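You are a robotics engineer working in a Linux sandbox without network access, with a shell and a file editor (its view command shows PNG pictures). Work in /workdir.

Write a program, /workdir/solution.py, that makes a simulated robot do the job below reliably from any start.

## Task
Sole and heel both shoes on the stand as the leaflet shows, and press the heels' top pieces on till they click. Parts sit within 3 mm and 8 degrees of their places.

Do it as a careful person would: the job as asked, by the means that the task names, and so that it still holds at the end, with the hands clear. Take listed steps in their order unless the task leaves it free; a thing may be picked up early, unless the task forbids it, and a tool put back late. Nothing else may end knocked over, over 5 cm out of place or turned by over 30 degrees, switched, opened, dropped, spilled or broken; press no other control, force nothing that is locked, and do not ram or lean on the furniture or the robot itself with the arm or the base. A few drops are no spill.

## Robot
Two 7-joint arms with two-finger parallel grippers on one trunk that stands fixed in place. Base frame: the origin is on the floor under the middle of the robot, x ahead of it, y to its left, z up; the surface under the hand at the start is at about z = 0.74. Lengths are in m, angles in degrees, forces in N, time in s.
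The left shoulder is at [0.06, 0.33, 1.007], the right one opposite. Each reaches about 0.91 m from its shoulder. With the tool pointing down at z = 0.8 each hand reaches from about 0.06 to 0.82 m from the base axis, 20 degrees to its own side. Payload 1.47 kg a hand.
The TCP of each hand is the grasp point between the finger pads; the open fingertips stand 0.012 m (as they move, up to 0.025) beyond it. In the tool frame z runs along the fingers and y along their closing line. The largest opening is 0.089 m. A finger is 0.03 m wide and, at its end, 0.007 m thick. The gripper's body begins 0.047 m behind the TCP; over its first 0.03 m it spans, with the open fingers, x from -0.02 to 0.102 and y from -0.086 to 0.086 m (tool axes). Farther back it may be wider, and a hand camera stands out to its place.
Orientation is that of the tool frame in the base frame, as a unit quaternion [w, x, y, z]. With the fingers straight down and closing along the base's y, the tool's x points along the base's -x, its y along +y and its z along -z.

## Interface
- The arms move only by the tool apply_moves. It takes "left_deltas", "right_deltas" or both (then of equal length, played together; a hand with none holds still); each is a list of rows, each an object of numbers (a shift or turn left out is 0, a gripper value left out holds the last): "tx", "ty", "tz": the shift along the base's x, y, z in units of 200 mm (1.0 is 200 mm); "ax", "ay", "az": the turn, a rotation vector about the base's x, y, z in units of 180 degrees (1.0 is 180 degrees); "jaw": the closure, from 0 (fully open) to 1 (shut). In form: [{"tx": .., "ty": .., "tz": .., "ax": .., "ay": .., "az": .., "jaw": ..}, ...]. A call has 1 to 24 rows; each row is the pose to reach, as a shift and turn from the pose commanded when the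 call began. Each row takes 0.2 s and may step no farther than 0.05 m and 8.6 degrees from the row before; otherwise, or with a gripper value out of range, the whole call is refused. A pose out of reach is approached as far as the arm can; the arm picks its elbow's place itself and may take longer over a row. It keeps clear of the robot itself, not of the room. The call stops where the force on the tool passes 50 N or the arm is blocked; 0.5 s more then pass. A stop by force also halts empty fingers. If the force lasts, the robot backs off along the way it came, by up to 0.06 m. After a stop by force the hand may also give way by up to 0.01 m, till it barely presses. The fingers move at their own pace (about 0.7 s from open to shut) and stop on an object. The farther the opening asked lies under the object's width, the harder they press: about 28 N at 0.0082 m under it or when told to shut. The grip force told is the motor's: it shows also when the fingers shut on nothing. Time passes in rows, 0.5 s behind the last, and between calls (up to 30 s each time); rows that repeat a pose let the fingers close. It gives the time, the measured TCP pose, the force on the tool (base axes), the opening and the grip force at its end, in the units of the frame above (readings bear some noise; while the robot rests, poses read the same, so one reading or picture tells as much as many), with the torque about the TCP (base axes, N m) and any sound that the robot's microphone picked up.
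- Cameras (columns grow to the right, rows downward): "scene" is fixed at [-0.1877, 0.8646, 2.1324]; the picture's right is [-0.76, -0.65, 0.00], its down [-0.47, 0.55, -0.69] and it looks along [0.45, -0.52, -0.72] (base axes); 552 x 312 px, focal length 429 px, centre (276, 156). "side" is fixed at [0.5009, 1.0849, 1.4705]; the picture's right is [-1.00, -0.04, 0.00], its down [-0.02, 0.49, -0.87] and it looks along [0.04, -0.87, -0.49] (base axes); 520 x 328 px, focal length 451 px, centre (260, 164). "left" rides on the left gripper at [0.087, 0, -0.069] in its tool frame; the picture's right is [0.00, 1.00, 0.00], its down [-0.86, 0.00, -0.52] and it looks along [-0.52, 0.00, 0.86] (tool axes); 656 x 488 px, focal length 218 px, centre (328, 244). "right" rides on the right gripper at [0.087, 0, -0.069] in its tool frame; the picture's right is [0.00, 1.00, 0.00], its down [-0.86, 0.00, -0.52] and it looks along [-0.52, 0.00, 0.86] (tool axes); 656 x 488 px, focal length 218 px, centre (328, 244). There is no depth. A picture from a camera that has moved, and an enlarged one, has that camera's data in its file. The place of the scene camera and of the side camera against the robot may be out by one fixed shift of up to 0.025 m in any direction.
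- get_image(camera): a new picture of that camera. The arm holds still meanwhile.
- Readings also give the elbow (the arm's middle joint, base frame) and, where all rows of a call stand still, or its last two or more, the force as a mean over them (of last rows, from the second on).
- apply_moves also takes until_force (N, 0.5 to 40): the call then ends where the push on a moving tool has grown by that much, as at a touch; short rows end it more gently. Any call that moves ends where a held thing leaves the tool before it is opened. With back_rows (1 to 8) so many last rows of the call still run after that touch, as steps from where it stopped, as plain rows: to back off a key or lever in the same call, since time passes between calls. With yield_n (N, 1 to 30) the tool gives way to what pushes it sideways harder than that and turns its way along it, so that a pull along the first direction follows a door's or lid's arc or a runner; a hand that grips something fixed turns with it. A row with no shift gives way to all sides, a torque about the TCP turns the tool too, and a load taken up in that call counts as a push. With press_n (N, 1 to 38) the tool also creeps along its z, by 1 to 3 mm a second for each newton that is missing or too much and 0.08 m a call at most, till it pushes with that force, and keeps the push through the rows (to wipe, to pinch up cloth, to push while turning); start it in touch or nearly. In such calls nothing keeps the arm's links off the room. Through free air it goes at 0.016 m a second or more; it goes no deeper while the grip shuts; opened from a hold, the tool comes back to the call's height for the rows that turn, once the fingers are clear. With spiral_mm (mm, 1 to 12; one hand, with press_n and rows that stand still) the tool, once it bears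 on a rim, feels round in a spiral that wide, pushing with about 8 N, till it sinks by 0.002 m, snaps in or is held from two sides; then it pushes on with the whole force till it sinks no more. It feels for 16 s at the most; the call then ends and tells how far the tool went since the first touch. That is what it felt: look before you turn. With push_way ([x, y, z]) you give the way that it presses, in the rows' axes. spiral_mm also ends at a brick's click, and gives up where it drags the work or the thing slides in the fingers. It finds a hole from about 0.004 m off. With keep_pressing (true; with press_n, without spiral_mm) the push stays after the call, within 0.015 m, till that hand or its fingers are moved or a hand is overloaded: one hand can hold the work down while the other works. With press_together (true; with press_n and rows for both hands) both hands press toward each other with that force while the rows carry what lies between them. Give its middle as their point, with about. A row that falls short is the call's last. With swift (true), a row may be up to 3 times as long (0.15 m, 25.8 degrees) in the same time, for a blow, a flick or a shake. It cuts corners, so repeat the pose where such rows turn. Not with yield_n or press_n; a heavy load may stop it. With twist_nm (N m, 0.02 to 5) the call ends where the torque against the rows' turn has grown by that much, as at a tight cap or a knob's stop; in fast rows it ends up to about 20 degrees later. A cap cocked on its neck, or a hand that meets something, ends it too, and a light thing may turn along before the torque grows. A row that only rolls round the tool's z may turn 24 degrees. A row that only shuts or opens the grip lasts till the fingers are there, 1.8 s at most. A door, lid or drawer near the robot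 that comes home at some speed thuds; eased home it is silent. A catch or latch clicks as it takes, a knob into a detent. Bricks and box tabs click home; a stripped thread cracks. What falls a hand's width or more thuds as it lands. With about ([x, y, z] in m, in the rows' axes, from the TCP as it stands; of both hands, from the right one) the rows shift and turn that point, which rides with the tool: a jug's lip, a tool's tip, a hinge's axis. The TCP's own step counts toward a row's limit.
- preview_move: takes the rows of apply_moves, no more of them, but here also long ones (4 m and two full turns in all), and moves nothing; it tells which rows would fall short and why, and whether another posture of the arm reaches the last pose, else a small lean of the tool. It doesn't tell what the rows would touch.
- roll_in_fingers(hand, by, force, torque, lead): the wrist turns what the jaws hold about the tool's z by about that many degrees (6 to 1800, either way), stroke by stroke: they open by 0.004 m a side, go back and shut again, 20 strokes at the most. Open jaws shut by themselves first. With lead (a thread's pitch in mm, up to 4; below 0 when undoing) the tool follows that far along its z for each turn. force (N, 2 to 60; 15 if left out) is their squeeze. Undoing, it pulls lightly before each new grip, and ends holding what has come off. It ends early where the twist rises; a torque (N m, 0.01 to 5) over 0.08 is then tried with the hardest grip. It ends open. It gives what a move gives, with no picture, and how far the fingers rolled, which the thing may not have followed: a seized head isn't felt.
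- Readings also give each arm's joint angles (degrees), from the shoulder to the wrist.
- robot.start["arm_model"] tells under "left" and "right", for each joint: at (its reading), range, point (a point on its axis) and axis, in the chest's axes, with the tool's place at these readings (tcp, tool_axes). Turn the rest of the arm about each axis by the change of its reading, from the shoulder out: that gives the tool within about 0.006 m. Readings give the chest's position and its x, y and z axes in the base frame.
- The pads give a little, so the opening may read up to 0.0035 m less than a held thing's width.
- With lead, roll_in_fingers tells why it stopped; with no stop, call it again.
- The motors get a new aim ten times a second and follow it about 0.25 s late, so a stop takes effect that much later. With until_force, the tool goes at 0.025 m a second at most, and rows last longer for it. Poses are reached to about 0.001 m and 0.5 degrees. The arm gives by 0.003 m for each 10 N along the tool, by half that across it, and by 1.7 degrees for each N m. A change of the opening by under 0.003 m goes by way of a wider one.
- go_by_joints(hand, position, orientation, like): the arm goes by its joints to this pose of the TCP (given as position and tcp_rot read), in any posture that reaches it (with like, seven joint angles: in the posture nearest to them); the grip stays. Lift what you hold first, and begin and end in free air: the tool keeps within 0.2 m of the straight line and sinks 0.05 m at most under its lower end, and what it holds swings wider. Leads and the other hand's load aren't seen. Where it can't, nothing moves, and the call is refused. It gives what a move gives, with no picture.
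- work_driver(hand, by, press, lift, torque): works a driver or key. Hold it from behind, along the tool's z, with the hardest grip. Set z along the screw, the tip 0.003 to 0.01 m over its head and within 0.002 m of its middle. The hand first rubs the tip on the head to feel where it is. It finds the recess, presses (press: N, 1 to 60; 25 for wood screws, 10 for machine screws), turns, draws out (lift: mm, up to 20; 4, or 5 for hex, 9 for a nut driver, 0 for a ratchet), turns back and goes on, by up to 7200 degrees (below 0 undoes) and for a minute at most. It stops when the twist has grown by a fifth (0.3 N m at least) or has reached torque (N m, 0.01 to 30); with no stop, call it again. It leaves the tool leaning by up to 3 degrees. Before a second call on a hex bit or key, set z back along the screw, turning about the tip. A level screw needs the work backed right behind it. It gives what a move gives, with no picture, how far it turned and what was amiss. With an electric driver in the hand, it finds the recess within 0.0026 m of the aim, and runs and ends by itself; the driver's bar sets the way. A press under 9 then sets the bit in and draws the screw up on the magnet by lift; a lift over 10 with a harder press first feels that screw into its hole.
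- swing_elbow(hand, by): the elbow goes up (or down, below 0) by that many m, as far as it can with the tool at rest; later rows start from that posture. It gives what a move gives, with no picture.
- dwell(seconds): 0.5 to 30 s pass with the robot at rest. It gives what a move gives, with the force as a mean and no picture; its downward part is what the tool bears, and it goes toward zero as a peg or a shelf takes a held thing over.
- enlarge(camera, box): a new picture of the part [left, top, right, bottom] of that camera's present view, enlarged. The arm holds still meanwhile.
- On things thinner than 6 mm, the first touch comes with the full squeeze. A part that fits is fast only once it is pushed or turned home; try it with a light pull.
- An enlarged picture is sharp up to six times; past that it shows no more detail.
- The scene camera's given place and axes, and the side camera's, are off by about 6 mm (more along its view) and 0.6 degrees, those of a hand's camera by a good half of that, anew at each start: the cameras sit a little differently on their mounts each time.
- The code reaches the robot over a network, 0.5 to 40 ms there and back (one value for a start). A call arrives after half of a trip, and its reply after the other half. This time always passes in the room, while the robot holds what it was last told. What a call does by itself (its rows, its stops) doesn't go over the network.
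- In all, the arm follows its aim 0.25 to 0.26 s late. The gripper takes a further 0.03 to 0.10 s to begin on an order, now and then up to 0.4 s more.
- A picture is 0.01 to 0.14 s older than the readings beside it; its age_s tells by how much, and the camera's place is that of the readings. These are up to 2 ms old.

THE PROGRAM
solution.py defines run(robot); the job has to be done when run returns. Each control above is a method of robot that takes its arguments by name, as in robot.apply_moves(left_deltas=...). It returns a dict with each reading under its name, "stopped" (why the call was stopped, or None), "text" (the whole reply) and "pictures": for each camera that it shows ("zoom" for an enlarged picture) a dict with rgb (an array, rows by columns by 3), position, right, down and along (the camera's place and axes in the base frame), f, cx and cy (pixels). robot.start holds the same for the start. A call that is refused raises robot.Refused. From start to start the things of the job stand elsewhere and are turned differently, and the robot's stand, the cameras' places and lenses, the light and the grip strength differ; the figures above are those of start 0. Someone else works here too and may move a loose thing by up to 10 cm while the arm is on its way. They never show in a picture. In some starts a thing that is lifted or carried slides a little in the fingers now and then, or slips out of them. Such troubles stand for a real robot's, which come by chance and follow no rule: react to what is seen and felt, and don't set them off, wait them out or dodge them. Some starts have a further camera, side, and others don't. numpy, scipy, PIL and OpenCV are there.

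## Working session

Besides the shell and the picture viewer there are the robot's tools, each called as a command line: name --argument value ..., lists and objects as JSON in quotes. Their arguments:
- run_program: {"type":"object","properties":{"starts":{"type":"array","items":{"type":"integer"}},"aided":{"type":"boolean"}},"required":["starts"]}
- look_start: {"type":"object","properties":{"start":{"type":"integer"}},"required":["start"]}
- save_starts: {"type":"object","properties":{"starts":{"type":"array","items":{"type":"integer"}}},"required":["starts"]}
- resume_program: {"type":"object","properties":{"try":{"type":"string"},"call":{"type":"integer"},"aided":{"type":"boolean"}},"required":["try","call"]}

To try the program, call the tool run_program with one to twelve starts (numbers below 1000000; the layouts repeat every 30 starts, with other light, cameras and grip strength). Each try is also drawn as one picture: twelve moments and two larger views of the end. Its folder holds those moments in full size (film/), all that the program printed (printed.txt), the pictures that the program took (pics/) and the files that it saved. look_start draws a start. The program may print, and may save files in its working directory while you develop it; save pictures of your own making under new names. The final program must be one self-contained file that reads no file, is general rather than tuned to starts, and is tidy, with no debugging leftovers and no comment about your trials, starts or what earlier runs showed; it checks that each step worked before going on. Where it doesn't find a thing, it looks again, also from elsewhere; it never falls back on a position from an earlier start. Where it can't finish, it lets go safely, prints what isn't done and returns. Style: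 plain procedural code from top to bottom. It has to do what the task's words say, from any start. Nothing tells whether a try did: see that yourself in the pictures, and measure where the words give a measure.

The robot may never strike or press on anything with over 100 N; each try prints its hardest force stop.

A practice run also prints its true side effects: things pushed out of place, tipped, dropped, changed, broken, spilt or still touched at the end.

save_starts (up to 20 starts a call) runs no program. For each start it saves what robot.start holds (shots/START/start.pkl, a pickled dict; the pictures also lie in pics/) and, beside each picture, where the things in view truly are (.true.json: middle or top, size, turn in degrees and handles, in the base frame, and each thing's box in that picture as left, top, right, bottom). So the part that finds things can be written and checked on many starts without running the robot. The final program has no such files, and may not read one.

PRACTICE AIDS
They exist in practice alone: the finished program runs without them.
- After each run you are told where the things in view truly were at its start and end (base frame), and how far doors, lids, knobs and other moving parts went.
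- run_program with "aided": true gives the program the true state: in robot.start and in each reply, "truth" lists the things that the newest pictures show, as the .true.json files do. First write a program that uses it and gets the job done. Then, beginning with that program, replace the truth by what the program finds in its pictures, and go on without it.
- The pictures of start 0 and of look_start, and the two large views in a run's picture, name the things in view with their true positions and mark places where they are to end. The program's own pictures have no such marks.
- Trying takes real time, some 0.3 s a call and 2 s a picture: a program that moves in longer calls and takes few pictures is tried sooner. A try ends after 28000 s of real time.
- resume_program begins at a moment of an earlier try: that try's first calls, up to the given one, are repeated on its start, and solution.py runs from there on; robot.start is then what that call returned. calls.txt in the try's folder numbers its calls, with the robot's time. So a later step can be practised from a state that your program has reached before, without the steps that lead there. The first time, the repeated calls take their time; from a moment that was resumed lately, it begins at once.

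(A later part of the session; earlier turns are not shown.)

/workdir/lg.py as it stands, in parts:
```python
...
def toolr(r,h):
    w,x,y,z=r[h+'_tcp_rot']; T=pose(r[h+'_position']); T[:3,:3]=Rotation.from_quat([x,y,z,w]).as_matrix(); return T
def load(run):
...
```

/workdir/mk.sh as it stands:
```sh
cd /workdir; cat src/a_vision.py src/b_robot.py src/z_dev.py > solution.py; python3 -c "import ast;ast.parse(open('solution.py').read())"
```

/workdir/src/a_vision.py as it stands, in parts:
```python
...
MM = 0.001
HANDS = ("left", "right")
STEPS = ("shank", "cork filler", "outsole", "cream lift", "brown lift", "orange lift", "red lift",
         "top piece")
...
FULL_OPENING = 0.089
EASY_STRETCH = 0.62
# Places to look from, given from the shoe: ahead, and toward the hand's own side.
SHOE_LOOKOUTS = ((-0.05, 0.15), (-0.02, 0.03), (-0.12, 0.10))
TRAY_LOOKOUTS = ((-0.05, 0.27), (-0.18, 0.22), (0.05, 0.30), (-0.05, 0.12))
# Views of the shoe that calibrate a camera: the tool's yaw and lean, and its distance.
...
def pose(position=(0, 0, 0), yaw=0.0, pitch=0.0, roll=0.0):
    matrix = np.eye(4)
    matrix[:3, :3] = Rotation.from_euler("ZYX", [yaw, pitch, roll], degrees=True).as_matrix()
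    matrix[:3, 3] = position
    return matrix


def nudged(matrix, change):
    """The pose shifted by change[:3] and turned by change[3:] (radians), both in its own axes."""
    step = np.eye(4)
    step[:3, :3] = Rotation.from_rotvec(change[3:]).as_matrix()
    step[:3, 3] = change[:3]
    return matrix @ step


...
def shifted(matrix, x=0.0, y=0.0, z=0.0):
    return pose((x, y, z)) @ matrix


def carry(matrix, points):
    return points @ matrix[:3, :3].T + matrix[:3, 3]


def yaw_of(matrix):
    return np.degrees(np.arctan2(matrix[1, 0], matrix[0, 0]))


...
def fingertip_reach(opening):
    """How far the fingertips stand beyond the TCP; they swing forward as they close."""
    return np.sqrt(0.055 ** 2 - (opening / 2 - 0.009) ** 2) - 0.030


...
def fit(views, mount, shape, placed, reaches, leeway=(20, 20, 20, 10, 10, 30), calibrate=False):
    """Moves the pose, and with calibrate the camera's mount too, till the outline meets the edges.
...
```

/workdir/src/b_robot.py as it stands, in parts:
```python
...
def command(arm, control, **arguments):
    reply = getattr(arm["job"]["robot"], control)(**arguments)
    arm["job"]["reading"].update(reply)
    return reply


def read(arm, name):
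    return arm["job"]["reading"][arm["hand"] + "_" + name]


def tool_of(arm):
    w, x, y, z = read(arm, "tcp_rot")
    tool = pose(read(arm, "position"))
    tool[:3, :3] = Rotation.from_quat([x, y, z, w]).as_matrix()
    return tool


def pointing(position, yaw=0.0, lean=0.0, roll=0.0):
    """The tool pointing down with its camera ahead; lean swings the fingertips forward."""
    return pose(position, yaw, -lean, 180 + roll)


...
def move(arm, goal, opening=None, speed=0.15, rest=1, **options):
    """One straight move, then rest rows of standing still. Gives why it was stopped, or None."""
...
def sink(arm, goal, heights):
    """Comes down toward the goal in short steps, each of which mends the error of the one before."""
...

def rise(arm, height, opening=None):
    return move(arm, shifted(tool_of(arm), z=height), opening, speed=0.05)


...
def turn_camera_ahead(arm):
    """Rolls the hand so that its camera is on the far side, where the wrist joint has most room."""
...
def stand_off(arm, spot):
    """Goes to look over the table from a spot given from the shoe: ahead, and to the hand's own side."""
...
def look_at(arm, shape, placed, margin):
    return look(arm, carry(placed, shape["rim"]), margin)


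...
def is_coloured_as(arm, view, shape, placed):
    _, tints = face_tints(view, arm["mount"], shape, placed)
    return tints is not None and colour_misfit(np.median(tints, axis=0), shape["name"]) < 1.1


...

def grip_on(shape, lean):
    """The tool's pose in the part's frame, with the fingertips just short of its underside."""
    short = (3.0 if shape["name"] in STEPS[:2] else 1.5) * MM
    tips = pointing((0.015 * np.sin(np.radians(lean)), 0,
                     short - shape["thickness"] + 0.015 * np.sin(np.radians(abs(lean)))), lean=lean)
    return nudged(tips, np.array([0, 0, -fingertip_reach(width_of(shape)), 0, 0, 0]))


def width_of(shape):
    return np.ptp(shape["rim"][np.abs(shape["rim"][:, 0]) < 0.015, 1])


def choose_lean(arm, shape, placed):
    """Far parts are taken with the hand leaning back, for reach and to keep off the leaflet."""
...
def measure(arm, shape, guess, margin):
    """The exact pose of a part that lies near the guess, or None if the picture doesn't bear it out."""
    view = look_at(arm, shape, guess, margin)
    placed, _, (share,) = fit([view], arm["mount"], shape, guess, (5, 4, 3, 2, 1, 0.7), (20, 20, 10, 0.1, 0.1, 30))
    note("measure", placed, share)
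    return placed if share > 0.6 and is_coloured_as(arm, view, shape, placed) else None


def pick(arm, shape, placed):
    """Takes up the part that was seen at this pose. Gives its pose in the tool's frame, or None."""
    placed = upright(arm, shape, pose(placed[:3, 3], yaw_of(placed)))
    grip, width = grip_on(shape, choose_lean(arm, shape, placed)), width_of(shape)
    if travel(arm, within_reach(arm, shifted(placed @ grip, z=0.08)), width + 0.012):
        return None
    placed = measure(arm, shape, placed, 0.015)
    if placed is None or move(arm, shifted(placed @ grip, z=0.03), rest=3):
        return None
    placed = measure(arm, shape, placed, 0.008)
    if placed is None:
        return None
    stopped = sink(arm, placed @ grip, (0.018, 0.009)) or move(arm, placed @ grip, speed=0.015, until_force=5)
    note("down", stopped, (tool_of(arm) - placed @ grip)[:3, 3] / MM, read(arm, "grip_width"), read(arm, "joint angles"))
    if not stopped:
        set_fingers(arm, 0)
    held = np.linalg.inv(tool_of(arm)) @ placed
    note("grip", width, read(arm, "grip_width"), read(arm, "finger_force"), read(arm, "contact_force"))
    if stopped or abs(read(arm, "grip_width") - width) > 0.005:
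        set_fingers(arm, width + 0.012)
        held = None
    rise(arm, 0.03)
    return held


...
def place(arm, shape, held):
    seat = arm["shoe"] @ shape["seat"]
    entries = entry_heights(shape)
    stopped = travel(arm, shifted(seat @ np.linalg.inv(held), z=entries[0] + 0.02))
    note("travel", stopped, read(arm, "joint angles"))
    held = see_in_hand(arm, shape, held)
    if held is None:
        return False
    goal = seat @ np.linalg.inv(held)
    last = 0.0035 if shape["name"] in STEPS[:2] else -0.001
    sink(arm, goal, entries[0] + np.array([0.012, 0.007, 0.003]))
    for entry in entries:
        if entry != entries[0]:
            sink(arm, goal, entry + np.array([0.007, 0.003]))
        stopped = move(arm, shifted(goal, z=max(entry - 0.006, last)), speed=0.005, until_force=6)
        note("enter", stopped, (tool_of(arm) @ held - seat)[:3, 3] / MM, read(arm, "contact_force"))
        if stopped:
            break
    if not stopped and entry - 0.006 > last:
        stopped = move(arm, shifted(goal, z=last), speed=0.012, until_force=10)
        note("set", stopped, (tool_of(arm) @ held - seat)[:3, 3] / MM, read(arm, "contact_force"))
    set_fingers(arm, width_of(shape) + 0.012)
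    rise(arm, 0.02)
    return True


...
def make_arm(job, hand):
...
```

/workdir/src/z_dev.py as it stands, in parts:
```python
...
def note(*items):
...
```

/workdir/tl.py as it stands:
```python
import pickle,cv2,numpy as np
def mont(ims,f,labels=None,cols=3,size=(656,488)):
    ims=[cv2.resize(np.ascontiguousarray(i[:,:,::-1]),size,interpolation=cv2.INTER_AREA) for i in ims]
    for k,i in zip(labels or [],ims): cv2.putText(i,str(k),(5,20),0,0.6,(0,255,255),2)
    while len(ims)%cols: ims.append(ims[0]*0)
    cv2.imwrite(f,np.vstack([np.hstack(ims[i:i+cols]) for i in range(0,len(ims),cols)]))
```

View /workdir/v/a.png

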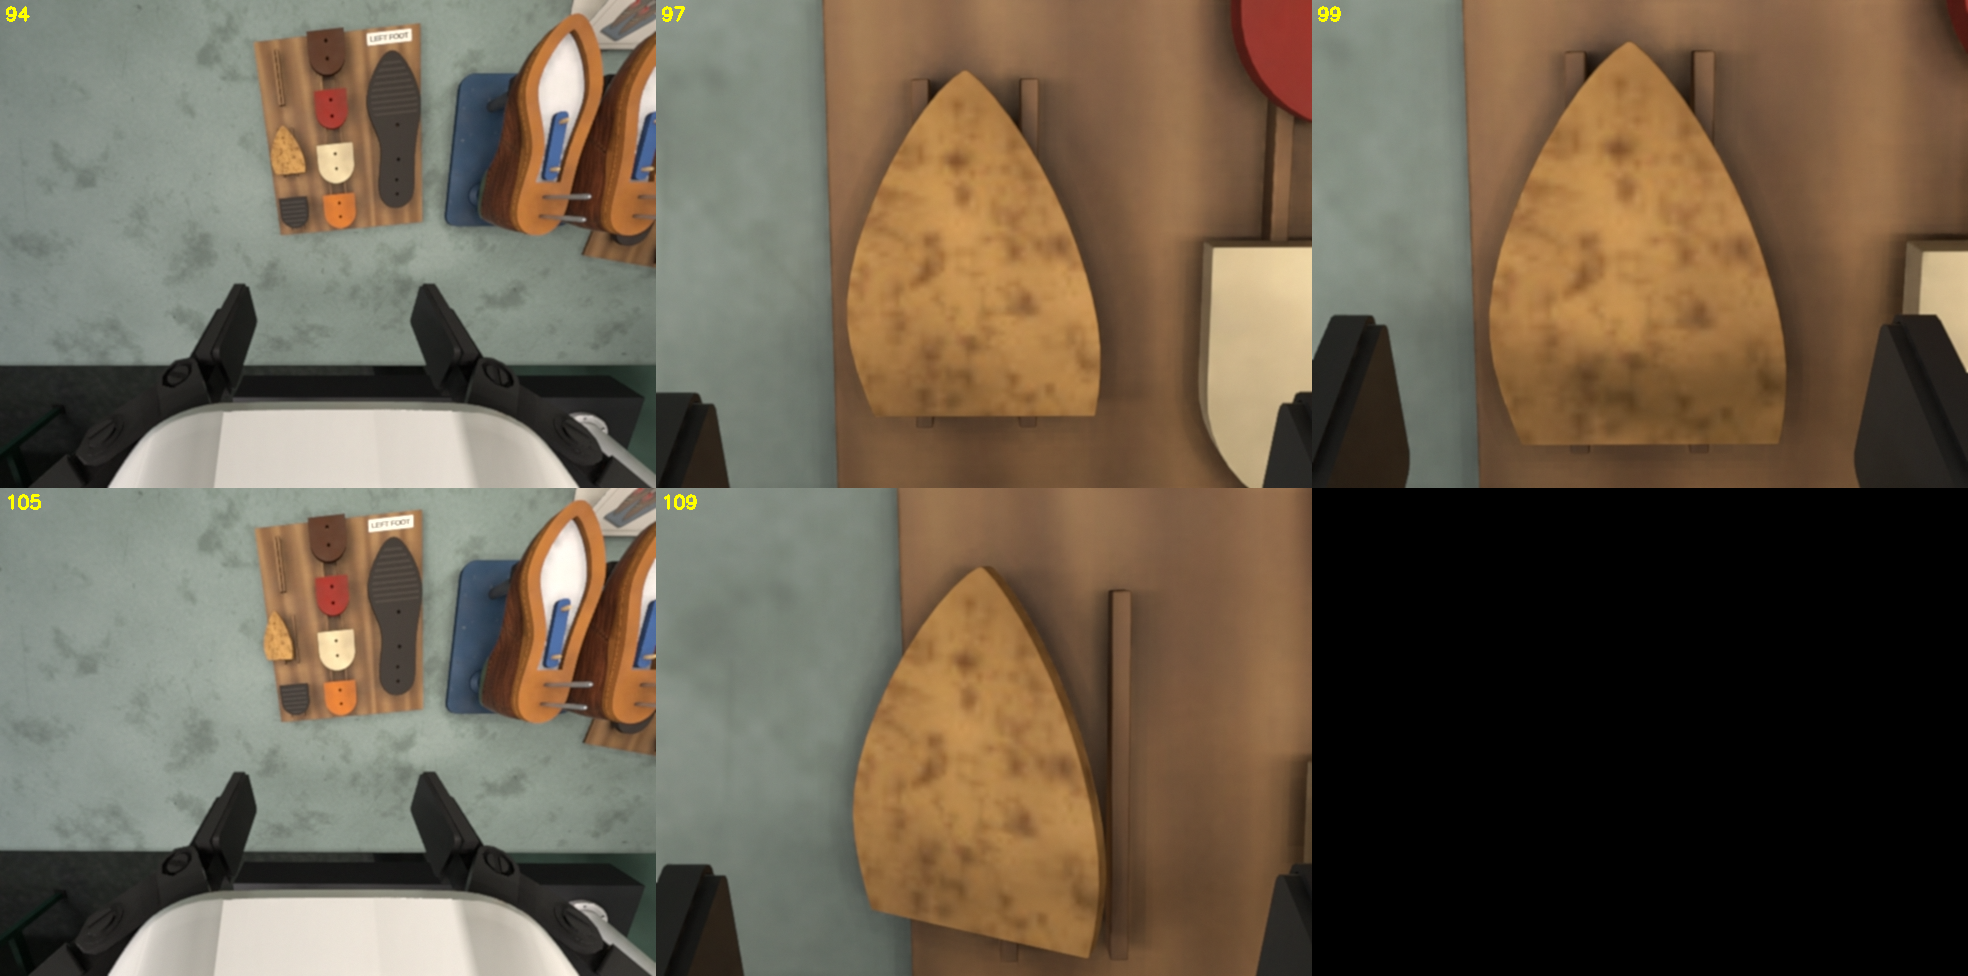

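```bash
cd /workdir && cat > t6.py <<'E'
from lg import *
import sys
V,N,C=load(int(sys.argv[1])); st=pickle.load(open('shots/%s/start.pkl'%sys.argv[2],'rb'))
aim={h:toolr(st,h) for h in HANDS}
for n,(h,c,a,r) in C.items():
    if c=='apply_moves':
        row=a[h+'_deltas'][-1]; d=np.array([row.get(k,0) for k in ('tx','ty','tz')])*.2; w=np.array([row.get(k,0) for k in ('ax','ay','az')])*np.pi
        aim[h]=aim[h].copy(); aim[h][:3,3]+=d; aim[h][:3,:3]=Rotation.from_rotvec(w).as_matrix()@aim[h][:3,:3]
    if c in('apply_moves','swing_elbow'):
        T=toolr(r,h)
        if r['stopped']: aim[h]=T; print(n,'STOP'); continue
        print(n,h[0],c[0],len(a.get(h+'_deltas',[])),'U' if 'until_force' in a else ' ','d',np.round(d*1000,1),'err',np.round((T-aim[h])[:3,3]*1000,1),np.round(Rotation.from_matrix(T[:3,:3]@aim[h][:3,:3].T).as_rotvec(degrees=True),2),r[h+'_joint angles'])
E
python3 t6.py 13 6
```

```text
1 l a 11   d [0. 0. 0.] err [ 0.2 -0.1 -0.1] [ 0.11  0.   -0.11] [-31.1, -14.0, -1.7, 105.2, -0.5, 88.7, -32.9]
2 r a 11   d [0. 0. 0.] err [-0.5 -1.5 -0.9] [ 0.11  0.11 -0.23] [25.4, -25.9, -8.5, 128.3, -3.6, 77.5, 18.8]
3 r a 9   d [124.4 -29.7   4.5] err [ 0.1 -0.9 -0.2] [ 0.03 -0.05  0.03] [23.9, -18.3, -13.6, 127.6, -10.1, 50.7, 15.1]
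4 l a 19   d [ 124.8 -399.4  -76.3] err [-1.3 -0.2 -1. ] [ 0.07 -0.04  0.03] [-20.8, -15.4, 41.2, 121.6, 3.9, 51.3, 18.9]
6 l a 10   d [  34.9 -172.2   11.8] err [-0.1  1.1 -1.7] [ 0.28 -0.28 -0.06] [-6.7, 19.7, 55.3, 90.3, -31.8, 65.8, 54.7]
8 l a 14   d [ 36.4 -36.3 -77.1] err [ 1.7  0.9 -0.5] [-0.06 -0.09 -0.22] [21.8, 44.4, 36.4, 57.0, -38.0, 87.3, 102.1]
10 l a 14   d [-13.4  33.1 -11. ] err [-0.5 -0.3 -0.7] [ 0.1   0.01 -0.12] [-3.5, 26.0, 50.0, 96.9, -41.0, 54.5, 61.7]
12 l a 14   d [40.5 52.7  7.8] err [ 0.4 -0.6 -0.7] [-0.25 -0.07  0.3 ] [-22.3, 38.3, 65.4, 89.4, -33.2, 59.8, -3.2]
14 l a 14   d [ -3.3 -51.3   1.1] err [ 0.5 -1.  -0.5] [ 0.12 -0.14 -0.1 ] [6.3, 43.9, 47.1, 63.7, -33.1, 80.4, 47.2]
16 l a 5   d [107.9  -0.3  -2.2] err [ 1.6  0.5 -1.7] [ 0.09 -0.09 -0.17] [10.8, 49.7, 40.1, 57.5, -48.6, 64.4, 49.5]
17 l a 6   d [ -1.   -1.5 -38.6] err [ 0.6  0.5 -0.9] [ 0.03 -0.04 -0.29] [9.9, 50.3, 38.7, 62.6, -49.7, 59.4, 52.3]
18 l a 7   d [  1.    0.  -44.8] err [ 0.7 -0.6 -0.5] [-0.01  0.    0.06] [10.3, 52.6, 36.4, 65.3, -51.4, 54.8, 55.3]
19 STOP
20 l a 7   d [ 0.  0. 40.] err [-0.8  0.2 -0.6] [-0.04 -0.   -0.36] [10.3, 50.2, 37.2, 63.7, -49.0, 57.9, 52.7]
21 l a 3   d [ 0.   0.  48.3] err [-1.5 -0.3  0.6] [-0.12 -0.   -0.5 ] [11.8, 48.5, 37.8, 58.3, -46.4, 63.6, 49.2]
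22 l a 16   d [-181.3  270.9   68.8] err [-0.2 -1.6 -0.6] [ 0.02  0.08 -0.22] [-32.1, -16.8, 39.6, 123.0, 9.9, 50.6, 3.4]
23 r a 8   d [ -0.5 119.4  -0.8] err [-2.6 -1.8  0.2] [-0.12 -0.22  0.24] [27.7, -11.5, -2.9, 121.5, -11.3, 52.1, 30.1]
25 r a 6   d [37.6  4.3 13.7] err [-1.  -0.4  2.2] [ 0.01 -0.17 -0.19] [27.0, -4.4, -3.7, 111.6, -9.6, 54.8, 27.9]
27 r a 14   d [ 63.2 -52.7 -80.4] err [-0.7 -1.8 -0.3] [ 0.14 -0.03 -0.16] [17.7, 11.4, -8.5, 103.7, 14.2, 54.4, -47.9]
29 r a 14   d [-38.2  53.   -6.4] err [ 0.6 -0.3  0.3] [ 0.11  0.06 -0.01] [29.4, 2.7, -8.0, 119.1, -11.6, 38.3, 29.1]
31 r a 14   d [36.4 50.3  8.6] err [-0.6 -1.4  0.4] [-0.23 -0.17  0.22] [37.6, 23.7, -12.2, 85.0, -10.6, 68.5, 79.8]
33 r a 14   d [ -0.7 -50.7  -0.3] err [ 0.3 -1.6 -0.2] [-0.02 -0.12  0.1 ] [22.7, 18.8, -4.7, 90.8, 0.1, 65.8, 18.3]
35 r a 5   d [111.4   2.1  -5.1] err [ 1.1 -0.2 -0.9] [-0.04  0.12 -0.02] [19.3, 40.5, -5.0, 59.9, 0.6, 70.3, 15.5]
36 r a 6   d [ -0.8  -1.3 -38.1] err [-0.2  0.6 -0. ] [ 0.19  0.02 -0.24] [19.4, 39.7, -4.8, 67.4, 0.6, 63.2, 15.7]
37 r a 7   d [  1.3  -0.8 -44.8] err [ 0.2 -0.4 -0. ] [ 0.03 -0.2   0.08] [19.4, 41.5, -4.8, 71.9, 0.3, 56.9, 15.4]
38 STOP
39 r a 7   d [ 0.  0. 40.] err [-1.5 -1.1  0.1] [0.11 0.   0.01] [19.2, 39.9, -4.7, 69.0, 0.4, 61.6, 15.4]
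40 r a 3   d [ 0.   0.  49.4] err [-0.9 -1.1 -1.6] [ 0.11 -0.11  0.01] [19.0, 39.4, -4.7, 61.9, 0.4, 69.0, 15.3]
41 r a 16   d [-189.8 -268.8   71.7] err [0.2 0.2 0.3] [0.34 0.19 0.07] [5.3, -13.3, -15.3, 122.7, 0.2, 50.8, -10.4]
43 l a 11   d [252.2  84.3 -68.6] err [ 0.2 -2.9  1.1] [ 0.23  0.16 -0.37] [-16.3, 45.6, 31.4, 59.0, -27.6, 63.5, 17.4]
44 l a 9   d [  -0.4    1.3 -121.4] err [-0.5 -3.9  0.2] [ 0.12 -0.02 -0.46] [-19.0, 50.5, 30.2, 71.7, -32.9, 47.3, 22.6]
46 l a 6   d [ -3.2   0.4 -45.4] err [ 1.4 -3.   0.3] [-0.12 -0.06 -0.44] [-18.3, 53.7, 28.1, 73.1, -34.2, 42.7, 23.7]
48 l a 4   d [ -2.1  -1.  -12.4] err [-0.3 -0.2 -1.2] [-0.36  0.   -0.43] [-18.5, 54.1, 27.4, 74.7, -34.7, 40.7, 24.2]
49 l a 3   d [ 1.7 -2.8 -7.4] err [ 0.2 -1.7 -0.9] [-0.16  0.32 -0.36] [-17.3, 55.3, 26.8, 73.3, -35.0, 41.1, 24.6]
50 l a 5 U d [-0.5  1.5 -9.3] err [ 0.8 -2.  -0.5] [ 0.08 -0.06 -0.28] [-17.3, 55.8, 26.2, 74.2, -35.6, 39.0, 25.2]
51 l a 2   d [0. 0. 0.] err [ 0.8 -2.1 -0.3] [ 0.08 -0.06 -0.28] [-17.3, 55.8, 26.2, 74.1, -35.6, 39.0, 25.2]
52 l a 6   d [ 0.  0. 30.] err [ 1.  -2.3 -0.3] [ 0.08 -0.06 -0.28] [-17.8, 52.9, 27.2, 74.2, -34.1, 41.7, 24.2]
53 l a 7   d [  0.    0.  165.5] err [-1.9 -1.8 -1. ] [-0.04 -0.07 -0.3 ] [-18.4, 43.6, 32.8, 63.4, -28.4, 61.4, 18.6]
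54 l a 14   d [-128.  -357.     0.7] err [ 0.1 -2.8 -0.5] [ 0.   -0.03 -0.17] [11.8, 40.1, 35.4, 68.8, -36.8, 65.5, 49.9]
55 l a 6   d [ -2.    0.9 -51.4] err [ 0.  -3.9 -0.6] [-0.07 -0.   -0.05] [11.2, 41.3, 33.8, 75.1, -38.4, 58.4, 52.8]
57 l a 3   d [-0.1  1.6 -7.9] err [ 0.4 -2.2 -0.6] [-0.2   0.29 -0.23] [10.5, 41.2, 33.7, 76.6, -38.6, 57.0, 52.5]
58 l a 3   d [-0.4 -1.7 -5. ] err [-0.3 -2.4 -1.1] [ 0.03  0.13 -0.47] [11.1, 41.4, 33.2, 77.2, -39.3, 56.3, 53.3]
59 l a 3   d [ 0.7  0.2 -3.4] err [-0.  -1.6 -1.3] [-0.06  0.3  -0.18] [10.9, 41.8, 33.1, 77.0, -39.0, 56.1, 53.5]
60 l a 10 U d [-0.3 -0.8 -8.8] err [-0.1 -1.8 -0.5] [0.21 0.14 0.05] [11.4, 42.1, 32.5, 77.7, -39.8, 55.1, 54.3]
61 l a 3 U d [ 0.1  0.1 -4.2] err [-0.6 -1.1  0.5] [ 0.17  0.32 -0.  ] [10.9, 42.2, 32.7, 78.2, -39.5, 54.5, 53.8]
62 l a 2   d [0. 0. 0.] err [-0.6 -0.8  0.1] [-0.15  0.09 -0.17] [10.7, 42.0, 32.7, 78.7, -39.5, 53.9, 54.0]
63 l a 5   d [ 0.  0. 20.] err [-0.1 -0.9 -0.2] [-0.05  0.09 -0.04] [10.8, 40.9, 33.1, 77.2, -38.3, 56.1, 52.7]
64 l a 6   d [ 0.  0. 40.] err [ 0.3 -1.5 -1.5] [-0.15  0.09 -0.17] [11.4, 39.3, 33.7, 73.3, -36.3, 60.9, 50.5]
66 l a 2   d [ 0.   0.  21.5] err [ 0.1 -0.6 -1.1] [-0.05  0.09 -0.04] [11.8, 38.5, 34.0, 70.9, -35.2, 63.7, 49.2]
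67 l a 15   d [-119.6  273.    69.6] err [-0.4 -1.3 -0.2] [-0.05  0.17 -0.04] [-21.0, -15.3, 29.6, 123.2, 5.7, 50.5, 6.2]
69 r a 8   d [ 165.  -104.2  -71.8] err [ 1.6 -2.1  0.8] [-0.11  0.15 -0.01] [-2.8, 28.0, -18.3, 83.9, 13.3, 52.1, -14.7]
70 r a 8   d [  -1.3    2.2 -119.9] err [-1.7  0.5  0.1] [-0.25  0.14 -0.02] [-3.9, 34.2, -14.9, 94.5, 17.2, 35.6, -18.1]
72 r a 6   d [  1.6  -2.  -45.2] err [-1.4 -0.1 -0.2] [ 0.08 -0.04 -0.  ] [-4.5, 39.0, -14.2, 94.8, 21.1, 30.8, -21.3]
74 r a 4   d [ -0.3   0.7 -11.8] err [-0.1 -0.4 -0.3] [0.07 0.17 0.08] [-4.5, 40.4, -14.1, 94.3, 21.0, 30.0, -21.1]
75 r a 3   d [-1.3  0.4 -8.9] err [-0.7 -0.7 -0.5] [-0.05  0.38  0.14] [-4.7, 41.1, -13.6, 94.8, 21.3, 28.8, -21.5]
76 r a 4 U d [ 0.5  0.3 -8.8] err [-0.8 -0.2 -0.5] [0.26 0.21 0.27] [-5.4, 42.0, -12.7, 94.9, 22.1, 27.5, -22.2]
77 r a 2   d [0. 0. 0.] err [-0.7 -0.1 -0.2] [-0.06 -0.11 -0.12] [-5.0, 41.9, -12.9, 95.3, 22.1, 26.9, -21.8]
78 r a 6   d [ 0.  0. 30.] err [-0.1 -0.1  1.4] [-0.06 -0.11 -0.12] [-4.2, 38.6, -14.3, 95.2, 20.6, 30.3, -20.4]
79 r a 7   d [  0.    0.  163.5] err [-0.9  0.4 -0.4] [-0.06 -0.11 -0.12] [-2.3, 27.0, -18.3, 86.0, 13.8, 50.8, -14.7]
80 r a 14   d [-45.3 376.    1.8] err [-0.9  0.3 -0.7] [ 0.12  0.17 -0.04] [27.4, 18.0, -9.4, 97.5, -3.6, 47.7, 20.9]
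81 r a 6   d [  0.    0.1 -51.2] err [-1.5  1.7  1.5] [-0.18  0.09 -0.03] [30.5, 20.9, -12.6, 102.0, -2.7, 40.4, 21.1]
83 r a 4   d [  0.4  -1.7 -10.8] err [-1.4 -0.2  0.3] [-0.11 -0.05 -0.03] [30.0, 21.3, -12.4, 103.7, -2.3, 37.7, 20.7]
84 r a 3   d [-0.1  1.9 -3.8] err [-0.4  0.1  0. ] [-0.07 -0.19  0.09] [30.0, 21.9, -12.3, 103.6, -2.3, 37.3, 20.9]
85 r a 3   d [-1.  -0.3 -3.7] err [ 0.3 -0.  -1. ] [0.09 0.25 0.22] [29.7, 22.5, -12.1, 103.3, -1.8, 37.6, 20.5]
86 r a 10 U d [-0.7  0.1 -8. ] err [ 0.1  0.4 -0.7] [0.16 0.22 0.23] [30.0, 22.8, -12.2, 104.4, -2.2, 35.8, 21.1]
87 r a 3 U d [ 0.2 -0.4 -3.8] err [-0.1  0.1 -0.3] [0.22 0.2  0.23] [29.9, 23.0, -12.2, 104.7, -2.2, 35.3, 21.1]
88 r a 2   d [0. 0. 0.] err [-0.1  0.1 -0.3] [ 0.18  0.2  -0.24] [30.1, 23.0, -12.4, 104.7, -2.3, 35.4, 21.7]
89 r a 5   d [ 0.  0. 20.] err [ 0.3 -1.   0.7] [ 0.18  0.2  -0.24] [30.1, 21.4, -12.4, 103.3, -2.5, 38.3, 21.5]
90 r a 6   d [ 0.  0. 40.] err [-0.6  0.2 -0.6] [0.11 0.2  0.21] [30.1, 18.8, -12.3, 100.4, -2.9, 43.7, 21.0]
92 r a 2   d [ 0.   0.  21.3] err [-1.1 -0.2 -0.6] [0.22 0.2  0.23] [30.1, 17.6, -12.3, 98.5, -3.0, 46.8, 20.9]
93 r a 15   d [-117.4 -273.9   70. ] err [-1.4  0.4  0.5] [-0.12  0.03  0.17] [15.5, -14.8, -24.4, 123.6, -4.2, 49.9, -7.2]
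95 l a 7   d [122.   70.  -70.7] err [-0.3 -1.6 -2.3] [ 0.03  0.1  -0.2 ] [-23.4, 12.1, 27.4, 108.6, -13.0, 40.2, 16.0]
96 l a 8   d [-1.000e-01  2.000e-01 -1.148e+02] err [-0.1 -2.4  1.3] [ 0.12  0.03 -0.36] [-21.4, 22.0, 24.0, 115.2, -25.1, 25.4, 25.5]
98 l a 6   d [ -0.7   2.1 -55.5] err [1.9 0.  0.3] [ 0.22 -0.03 -0.1 ] [-17.5, 28.4, 18.2, 115.5, -31.1, 18.5, 30.1]
100 l a 4   d [ -2.3  -2.5 -10.8] err [ 0.  -0.9 -0.7] [-0.09  0.24 -0.3 ] [-17.0, 29.4, 17.7, 116.1, -31.6, 17.1, 30.5]
101 l a 3   d [ 1.9  0.9 -8. ] err [-1.5 -1.7 -1.7] [-0.13  0.06  0.01] [-15.1, 30.3, 15.5, 116.1, -33.4, 15.6, 32.8]
102 l a 4 U d [ 1.6  0.8 -7.9] err [ 0.  -2.3  0.1] [-0.17 -0.01 -0.26] [-14.9, 31.6, 15.1, 115.3, -33.7, 15.1, 32.5]
103 l a 2   d [0. 0. 0.] err [ 0.3 -2.6  3.6] [ 0.32 -0.1  -0.41] [-14.7, 31.2, 15.1, 115.2, -33.7, 15.7, 32.4]
104 l a 2   d [0. 0. 0.] err [ 0.6 -2.3  3. ] [ 0.17  0.25 -0.32] [-14.8, 31.3, 15.3, 114.9, -33.4, 16.1, 32.2]
105 l a 6   d [ 0.  0. 30.] err [-0.6 -1.9 -1.1] [ 0.17  0.25 -0.32] [-17.0, 28.0, 18.1, 115.6, -30.6, 18.9, 29.5]
107 l a 7   d [  0.    0.  167.9] err [ 0.2 -1.1 -1. ] [-0.17 -0.12 -0.26] [-24.5, 12.1, 28.2, 108.4, -12.6, 40.3, 15.0]
108 l a 10   d [-122.3  -70.9   69.9] err [-0.8 -1.8  0.3] [ 0.04  0.31 -0.22] [-21.0, -15.1, 29.7, 122.9, 5.3, 51.0, 6.6]
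110 l a 7   d [125.1  88.7 -71.2] err [-1.3 -0.6  0.2] [-0.08  0.01 -0.35] [-24.5, 11.8, 26.0, 109.0, -10.5, 39.0, 11.4]
111 l a 9   d [   0.6   -1.1 -131. ] err [ 1.3 -2.3 -0.1] [ 0.13  0.2  -0.42] [-20.8, 24.4, 21.2, 114.8, -24.9, 22.5, 22.8]
114 l a 5   d [-4.9  2.7 -4.1] err [ 0.4 -1.8  0.1] [ 0.1   0.36 -0.07] [-23.2, 24.3, 23.0, 116.2, -23.6, 21.7, 18.7]
```

```bash
cd /workdir && python3 - <<'E'
s=open('src/b_robot.py').read()
old=s[s.index('def grip_on('):s.index('def width_of')]
s=s.replace(old,'''def grip_on(shape, lean):
    """The tool's pose in the part's frame."""
    slant = np.sin(np.radians(lean))
    tips = pointing((0.025 * slant, 0, 0.015 * abs(slant) - GRIP_DEPTHS.get(shape["name"], 0.009)), lean=lean)
    return nudged(tips, np.array([0, 0, -fingertip_reach(width_of(shape)), 0, 0, 0]))


def lowest_fingertip(tool, opening):
    corners = np.array([(x, y, fingertip_reach(opening)) for x in (-0.015, 0.015) for y in (-opening / 2, opening / 2)])
    return carry(tool, corners)[:, 2].min()


''')
s=s.replace('''def rise(arm''','''def trim(arm, goal, across, along):
    """Mends the tool's place till it is this near the goal, across and along the vertical."""
    for _ in range(4):
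        error = tool_of(arm)[:3, 3] - goal[:3, 3]
        if np.linalg.norm(error[:2]) < across and abs(error[2]) < along:
            break
        stopped = move(arm, goal, speed=0.02, until_force=5)
        note("  trim", (tool_of(arm) - goal)[:3, 3] / MM)
        if stopped:
            return stopped
    return None


def rise(arm''')
old=s[s.index('    view = look_at(arm, shape, guess, margin)\n    placed, _, (share,) = fit([view], arm["mount"], shape, guess, (5'):s.index('def pick(')]
s=s.replace(old,'''    view = look_at(arm, shape, guess, margin)
    level = pose(guess[:3, 3], yaw_of(guess))
    placed, _, (share,) = fit([view], arm["mount"], shape, level, (5, 4, 3, 2, 1, 0.7), (20, 20, 10, 0.1, 0.1, 30))
    if share < 0.85:
        starts = [guess] + [level @ pose(pitch=a, roll=b) for a, b in ((15, 0), (-15, 0), (0, 15), (0, -15))]
        tilted, tilted_share = best_fit(arm, view, shape, starts, (20, 20, 20, 15, 15, 30))
        if tilted_share > share + 0.1:
            placed, share = tilted, tilted_share
    note("measure", placed, share)
    return placed if share > 0.6 and is_coloured_as(arm, view, shape, placed) else None


def best_fit(arm, view, shape, starts, leeway):
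    fits = [fit([view], arm["mount"], shape, start, (5, 4, 3, 2, 1.5, 1, 0.7), leeway) for start in starts]
    placed, _, (share,) = max(fits, key=lambda result: result[2])
    return placed, share


''')
s=s.replace('''    stopped = sink(arm, placed @ grip, (0.018, 0.009)) or move(arm, placed @ grip, speed=0.015, until_force=5)
''','''    if not sink(arm, placed @ grip, (0.012,)):
        trim(arm, placed @ grip, 2 * MM, 0.7 * MM)
    stopped = np.linalg.norm((tool_of(arm) - placed @ grip)[:3, 3]) > 0.003
''')
s=s.replace('''    last = 0.0035 if shape["name"] in STEPS[:2] else -0.001
    sink(arm, goal, entries[0] + np.array([0.012, 0.007, 0.003]))
''','''    last = max(arm["welt"] + 0.0005 - lowest_fingertip(goal, width_of(shape)), -0.001)
    sink(arm, goal, entries[0] + np.array([0.010, 0.0035]))
    trim(arm, shifted(goal, z=entries[0] + 0.0025), 0.6 * MM, 1.5 * MM)
''')
s=s.replace('''            sink(arm, goal, entry + np.array([0.007, 0.003]))''','''            move(arm, shifted(goal, z=entry + 0.004), speed=0.015, until_force=8)
            trim(arm, shifted(goal, z=entry + 0.003), 0.8 * MM, 1.5 * MM)''')
open('src/b_robot.py','w').write(s)
s=open('src/a_vision.py').read()
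s=s.replace('''EASY_STRETCH = 0.62
''','''EASY_STRETCH = 0.62
# How far the fingertips reach below a part's top face; the cork has to enter its recess before them.
GRIP_DEPTHS = {"shank": 0.0055, "cork filler": 0.0042, "outsole": 0.008}
''')
open('src/a_vision.py','w').write(s)
E
sh mk.sh; grep -n "" runs/013_start6/calls.txt | sed -n 90,97p
```

```text
90:90 153.1 s apply_moves
91:91 153.1 s enlarge
92:92 154.2 s apply_moves
93:93 157.7 s apply_moves
94:94 157.7 s get_image
95:95 160.3 s apply_moves
96:96 162.4 s apply_moves
97:97 162.4 s enlarge
```

run_program --starts '[6]' --aided true

```text
start 6: the program ran to its end; ended at 212 s after 134 calls; force stops 0; side effects: sole filler r is still touched; picture: runs/014_start6/film.png
truly, at the start (base frame, m): blue shank middle [0.708, -0.517, 0.757], turned -10.0 degrees; right-foot cork filler middle [0.598, -0.499, 0.757], turned -10.0 degrees; right-foot treaded outsole middle [0.635, -0.319, 0.758], turned -10.0 degrees; cream heel lift middle [0.662, -0.427, 0.758], turned -10.0 degrees; brown heel lift middle [0.501, -0.4, 0.758], turned -10.0 degrees; orange heel lift middle [0.745, -0.442, 0.758], turned -10.0 degrees; red heel lift middle [0.584, -0.414, 0.758], turned -10.0 degrees; blue shank middle [0.793, 0.328, 0.757], turned 5.0 degrees; left-foot cork filler middle [0.682, 0.318, 0.757], turned 5.0 degrees; left-foot treaded outsole middle [0.705, 0.136, 0.758], turned 5.0 degrees; cream heel lift middle [0.659, 0.234, 0.758], turned 5.0 degrees; brown heel lift middle [0.823, 0.249, 0.758], turned 5.0 degrees; orange heel lift middle [0.579, 0.226, 0.758], turned 5.0 degrees; red heel lift middle [0.743, 0.242, 0.758], turned 5.0 degrees; black heel top piece middle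 [0.493, -0.48, 0.759], turned -10.0 degrees; black heel top piece middle [0.576, 0.308, 0.759], turned 5.0 degrees
truly, at the end (base frame, m): blue shank middle [0.662, -0.141, 0.868], turned 0.0 degrees; right-foot cork filler middle [0.744, -0.146, 0.893], turned 2.0 degrees; right-foot treaded outsole middle [0.635, -0.319, 0.758], turned -10.0 degrees; cream heel lift middle [0.662, -0.427, 0.758], turned -10.0 degrees; brown heel lift middle [0.501, -0.4, 0.758], turned -10.0 degrees; orange heel lift middle [0.745, -0.442, 0.758], turned -10.0 degrees; red heel lift middle [0.584, -0.414, 0.758], turned -10.0 degrees; blue shank middle [0.662, -0.029, 0.868], turned 0.0 degrees; left-foot cork filler middle [0.744, -0.026, 0.873], turned 0.0 degrees; left-foot treaded outsole middle [0.705, 0.136, 0.758], turned 5.0 degrees; cream heel lift middle [0.659, 0.234, 0.758], turned 5.0 degrees; brown heel lift middle [0.823, 0.249, 0.758], turned 5.0 degrees; orange heel lift middle [0.579, 0.226, 0.758], turned 5.0 degrees; red heel lift middle [0.743, 0.242, 0.758], turned 5.0 degrees; black heel top piece middle [0.493, -0.48, 0.759], turned -10.0 degrees; black heel top piece middle [0.576, 0.308, 0.759], turned 5.0 degrees
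.3 870.7 | 0.5 0.0 -0.0] 0.8786
#89 149s check [-0.39, -0.46, -0.37] [0.0, -0.0, 0.08]
#91 154s ===== left cork filler
#92 154s found [663.2 314.8 761.8 | 5.4 0.3 0.2]
#95 158s    truth left-foot cork filler [0.682, 0.318, 0.757] 5 0 [0.754, 0.76]
#95 158s measure [663.3 315.8 760.1 | 4.9 0.0 0.0] 1
#97 160s    truth left-foot cork filler [0.682, 0.318, 0.757] 5 0 [0.754, 0.76]
#97 160s measure [663.0 315.6 760.0 | 4.9 0.0 0.0] 1
#98 162s   sink 12 [-0.84, -0.22, 1.06] [-0.14, 0.16, 0.22] [0.2, 1.4, 0.3]
#99 163s   trim [1.96, 1.38, 1.26]
#100 164s   trim [-1.14, -0.62, -0.34]
#100 164s down False [-1.14, -0.62, -0.34] 0.068 [-16.2, 32.6, 16.3, 114.7, -35.9, 15.3, 34.3]
#101 166s grip 0.05633 0.056 27.7 [-0.3, 0.0, 0.0]
#105 174s travel None [16.8, 51.0, 25.8, 59.2, -35.8, 57.9, 45.8]
#106 174s    truth left-foot cork filler [0.742, -0.025, 0.894] 0 3 [0.89, 0.899]
#106 174s in hand [-0.02, -0.49, 1.01] [-0.53, 0.11, -0.03] 0.9024 0.056 [723.5 -24.7 897.7 | -0.3 0.2 -0.7]
#107 176s   sink 16 [0.57, 0.55, 0.27] [-0.06, 0.21, 0.09] [0.9, -0.3, -0.8]
#108 177s   sink 9.5 [0.57, 0.45, 0.57] [-0.06, 0.21, 0.09] [0.4, -0.3, 0.0]
#109 178s   trim [-0.83, -0.95, 0.57]
#110 179s   trim [0.87, 0.25, 0.07]
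#111 180s   trim [-1.43, -0.15, -0.33]
#112 181s   trim [-0.83, 0.55, -0.83]
#113 182s enter None [0.56, -1.0, 6.17] [-1.0, -0.8, -0.2]
#117 186s    truth left-foot cork filler [0.744, -0.026, 0.873] 0 8 [0.864, 0.881]
#117 186s measure [725.0 -26.2 874.7 | -0.1 -3.4 -7.3] 1
#117 186s check [1.12, -0.95, 3.65] [-7.26, -3.4, -0.19]
#119 191s ===== right cork filler
#120 191s found [579.6 -495.7 760.3 | -9.4 0.1 -0.3]
#123 196s    truth right-foot cork filler [0.598, -0.499, 0.757] -10 0 [0.754, 0.76]
#123 196s measure [578.8 -495.6 760.4 | -9.4 0.0 0.0] 0.972
#125 198s    truth right-foot cork filler [0.598, -0.499, 0.757] -10 0 [0.754, 0.76]
#125 198s measure [578.6 -495.8 760.3 | -9.4 0.0 0.0] 0.972
#126 199s   sink 12 [-0.38, -1.76, 0.47] [0.13, -0.05, 0.24] [0.1, -0.2, 0.3]
#127 201s   trim [0.72, 0.54, -0.73]
#128 202s   trim [-0.48, -0.76, 0.37]
#128 202s down False [-0.48, -0.76, 0.37] 0.0682 [6.9, 30.1, -25.8, 114.5, 22.0, 35.7, -23.5]
#129 204s grip 0.05633 0.056 27.8 [-1.0, 0.5, -0.5]
#133 212s travel None [25.7, 46.8, -17.7, 59.9, 12.2, 71.2, 10.1]
#134 212s    truth right-foot cork filler [0.744, -0.146, 0.893] 2 2 [0.889, 0.898]
#134 212s in hand [0.92, -1.05, 0.65] [-0.65, -0.21, 0.92] 0.5763 0.056 [724.7 -147.0 896.9 | 1.3 -0.0 -0.7]
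cpu 15.829384667
```

```bash
cd /workdir && cat > src/x_test.py <<'E'

def note(*a): pass
def run(robot):
    job = {"robot": robot, "reading": dict(robot.start)}
    arms = [make_arm(job, hand) for hand in HANDS]
    for arm in arms: turn_camera_ahead(arm)
    stand_off(arms[1],TRAY_LOOKOUTS[0]); a=arms[0]
    g=pointing((0.72,-0.025,0.97),0,20); move(a,g)
    aim=tool_of(a)[:3,3].copy()
    def go(tag,rows,**k):
        rows=np.array(rows,float)
        command(a,'apply_moves',left_deltas=[dict(zip(('tx','ty','tz'),(r/200).tolist())) for r in rows],**k)
        aim[:]+=rows[-1]/1000
        print(tag,rows[-1],job['reading']['time_s'],np.round((tool_of(a)[:3,3]-aim)*1000,1),read(a,'joint angles'))
    for i in range(3): go('zero',[(0,0,0)]*2)
    for d in ((0,.4,0),(0,-.4,0),(.4,0,0),(-.4,0,0),(0,0,-.4)):
        for i in range(6): go('step',[d]*2)
    for i in range(6): go('back',[(0,1.5*(-1)**i,0)]*2)
    for i in range(6): go('hold',[(0,1.5*(-1)**i,0)]*8)
    for i in range(6): go('slow',[(0,1.5*(-1)**i*(j+1)/8,0) for j in range(8)])
    for i in range(6): go('dither',[np.array([1,1,1])*2*(1-j/8)*(-1)**j+(0,1.5*(-1)**i,0) for j in range(9)])
    for i in range(6): go('down',[(0,0,-1*(j+1)) for j in range(3)])
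    for i in range(6): go('downU',[(0,0,-1*(j+1)) for j in range(3)],until_force=5)
E
cat src/a_vision.py src/b_robot.py src/x_test.py > solution.py
```

```text
(no output)
```

run_program --starts '[6]' --aided true

```text
start 6: the program ran to its end; ended at 103 s after 74 calls; force stops 0; side effects: none; picture: runs/015_start6/film.png
truly, at the start (base frame, m): blue shank middle [0.708, -0.517, 0.757], turned -10.0 degrees; right-foot cork filler middle [0.598, -0.499, 0.757], turned -10.0 degrees; right-foot treaded outsole middle [0.635, -0.319, 0.758], turned -10.0 degrees; cream heel lift middle [0.662, -0.427, 0.758], turned -10.0 degrees; brown heel lift middle [0.501, -0.4, 0.758], turned -10.0 degrees; orange heel lift middle [0.745, -0.442, 0.758], turned -10.0 degrees; red heel lift middle [0.584, -0.414, 0.758], turned -10.0 degrees; blue shank middle [0.793, 0.328, 0.757], turned 5.0 degrees; left-foot cork filler middle [0.682, 0.318, 0.757], turned 5.0 degrees; left-foot treaded outsole middle [0.705, 0.136, 0.758], turned 5.0 degrees; cream heel lift middle [0.659, 0.234, 0.758], turned 5.0 degrees; brown heel lift middle [0.823, 0.249, 0.758], turned 5.0 degrees; orange heel lift middle [0.579, 0.226, 0.758], turned 5.0 degrees; red heel lift middle [0.743, 0.242, 0.758], turned 5.0 degrees; black heel top piece middle [0.493, -0.48, 0.759], turned -10.0 degrees; black heel top piece middle [0.576, 0.308, 0.759], turned 5.0 degrees
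truly, at the end (base frame, m): blue shank middle [0.708, -0.517, 0.757], turned -10.0 degrees; right-foot cork filler middle [0.598, -0.499, 0.757], turned -10.0 degrees; right-foot treaded outsole middle [0.635, -0.319, 0.758], turned -10.0 degrees; cream heel lift middle [0.662, -0.427, 0.758], turned -10.0 degrees; brown heel lift middle [0.501, -0.4, 0.758], turned -10.0 degrees; orange heel lift middle [0.745, -0.442, 0.758], turned -10.0 degrees; red heel lift middle [0.584, -0.414, 0.758], turned -10.0 degrees; blue shank middle [0.793, 0.328, 0.757], turned 5.0 degrees; left-foot cork filler middle [0.682, 0.318, 0.757], turned 5.0 degrees; left-foot treaded outsole middle [0.705, 0.136, 0.758], turned 5.0 degrees; cream heel lift middle [0.659, 0.234, 0.758], turned 5.0 degrees; brown heel lift middle [0.823, 0.249, 0.758], turned 5.0 degrees; orange heel lift middle [0.579, 0.226, 0.758], turned 5.0 degrees; red heel lift middle [0.743, 0.242, 0.758], turned 5.0 degrees; black heel top piece middle [0.493, -0.48, 0.759], turned -10.0 degrees; black heel top piece middle [0.576, 0.308, 0.759], turned 5.0 degrees
5  0. ] 54.9 [ 1.9  0.8 -1.2] [19.2, 51.2, 25.4, 49.7, -32.9, 67.1, 41.9]
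hold [0.  1.5 0. ] 57.0 [ 1.9  0.9 -1.3] [18.9, 50.9, 25.4, 50.2, -32.9, 66.9, 41.8]
hold [ 0.  -1.5  0. ] 59.1 [ 1.8  0.6 -1.1] [19.2, 51.2, 25.4, 49.7, -32.9, 67.1, 41.9]
hold [0.  1.5 0. ] 61.2 [ 1.1  1.2 -1.1] [18.8, 50.6, 25.5, 50.8, -32.8, 66.6, 42.0]
hold [ 0.  -1.5  0. ] 63.3 [ 0.9  1.2 -1.3] [19.0, 50.8, 25.4, 50.4, -32.9, 66.8, 42.0]
slow [0.  1.5 0. ] 65.4 [ 0.9 -0.3 -1.3] [19.0, 50.8, 25.4, 50.4, -32.9, 66.8, 42.0]
slow [ 0.  -1.5  0. ] 67.5 [ 0.2  0.5 -1.2] [19.1, 50.7, 25.4, 50.5, -32.9, 66.8, 42.1]
slow [0.  1.5 0. ] 69.6 [-0.2  0.  -1.3] [18.9, 50.4, 25.4, 51.1, -32.8, 66.5, 42.2]
slow [ 0.  -1.5  0. ] 71.8 [ 1.2 -0.7 -1.8] [19.4, 51.2, 25.2, 49.7, -32.8, 67.0, 42.0]
slow [0.  1.5 0. ] 73.9 [ 0.4  0.  -1.6] [19.0, 50.6, 25.3, 50.8, -32.8, 66.6, 42.0]
slow [ 0.  -1.5  0. ] 76.0 [ 1.1  0.6 -1.5] [19.2, 50.9, 25.2, 50.1, -32.8, 66.9, 42.0]
dither [0.  1.5 0. ] 78.3 [ 0.4  0.2 -2.8] [19.0, 50.6, 25.1, 51.0, -32.6, 66.4, 42.0]
dither [ 0.  -1.5  0. ] 80.6 [-0.7  0.4 -0.4] [19.1, 50.1, 25.0, 51.4, -32.6, 66.3, 42.3]
dither [0.  1.5 0. ] 82.9 [ 0.3  0.6 -1.8] [19.0, 50.1, 24.8, 51.6, -32.4, 66.1, 42.2]
dither [ 0.  -1.5  0. ] 85.2 [ 0.5  0.4 -1.4] [19.4, 50.6, 24.7, 50.7, -32.4, 66.5, 42.1]
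dither [0.  1.5 0. ] 87.5 [ 1.2  1.2 -2.3] [19.1, 50.3, 24.6, 51.3, -32.2, 66.1, 42.0]
dither [ 0.  -1.5  0. ] 90.0 [-0.1 -0.2 -1.5] [19.6, 50.5, 24.3, 50.7, -32.1, 66.4, 42.1]
down [ 0.  0. -3.] 91.1 [-0.4  0.8 -1.5] [19.2, 50.1, 24.3, 52.0, -32.1, 65.6, 42.3]
down [ 0.  0. -3.] 92.2 [ 0.4  0.6 -1.5] [19.3, 50.4, 24.2, 52.0, -32.2, 65.3, 42.4]
down [ 0.  0. -3.] 93.3 [-0.2  0.8 -1.3] [19.1, 50.2, 24.2, 52.8, -32.2, 64.8, 42.5]
down [ 0.  0. -3.] 94.4 [-0.1  0.7 -2. ] [19.0, 50.2, 24.1, 53.2, -32.3, 64.4, 42.7]
down [ 0.  0. -3.] 95.5 [-0.3  0.6 -1.2] [19.0, 50.2, 24.1, 53.7, -32.3, 64.0, 42.9]
down [ 0.  0. -3.] 96.6 [ 0.3  0.1 -0.8] [19.0, 50.5, 24.0, 53.6, -32.4, 63.7, 42.9]
downU [ 0.  0. -3.] 97.7 [ 0.5  1.4 -1.2] [18.7, 50.3, 24.0, 54.5, -32.4, 63.0, 43.1]
downU [ 0.  0. -3.] 98.8 [ 0.6 -0.1 -1.5] [18.9, 50.6, 23.9, 54.5, -32.5, 62.8, 43.3]
downU [ 0.  0. -3.] 100.0 [ 0.5  1.1 -2.3] [18.6, 50.4, 23.8, 55.4, -32.5, 62.1, 43.4]
downU [ 0.  0. -3.] 101.1 [ 0.9  0.3 -2.9] [18.7, 50.6, 23.7, 55.6, -32.6, 61.7, 43.6]
downU [ 0.  0. -3.] 102.2 [ 0.6  0.  -2.2] [18.7, 50.7, 23.6, 55.8, -32.7, 61.4, 43.7]
downU [ 0.  0. -3.] 103.4 [ 2.   1.9 -1.4] [18.5, 50.7, 23.6, 56.2, -32.7, 61.0, 43.7]
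```

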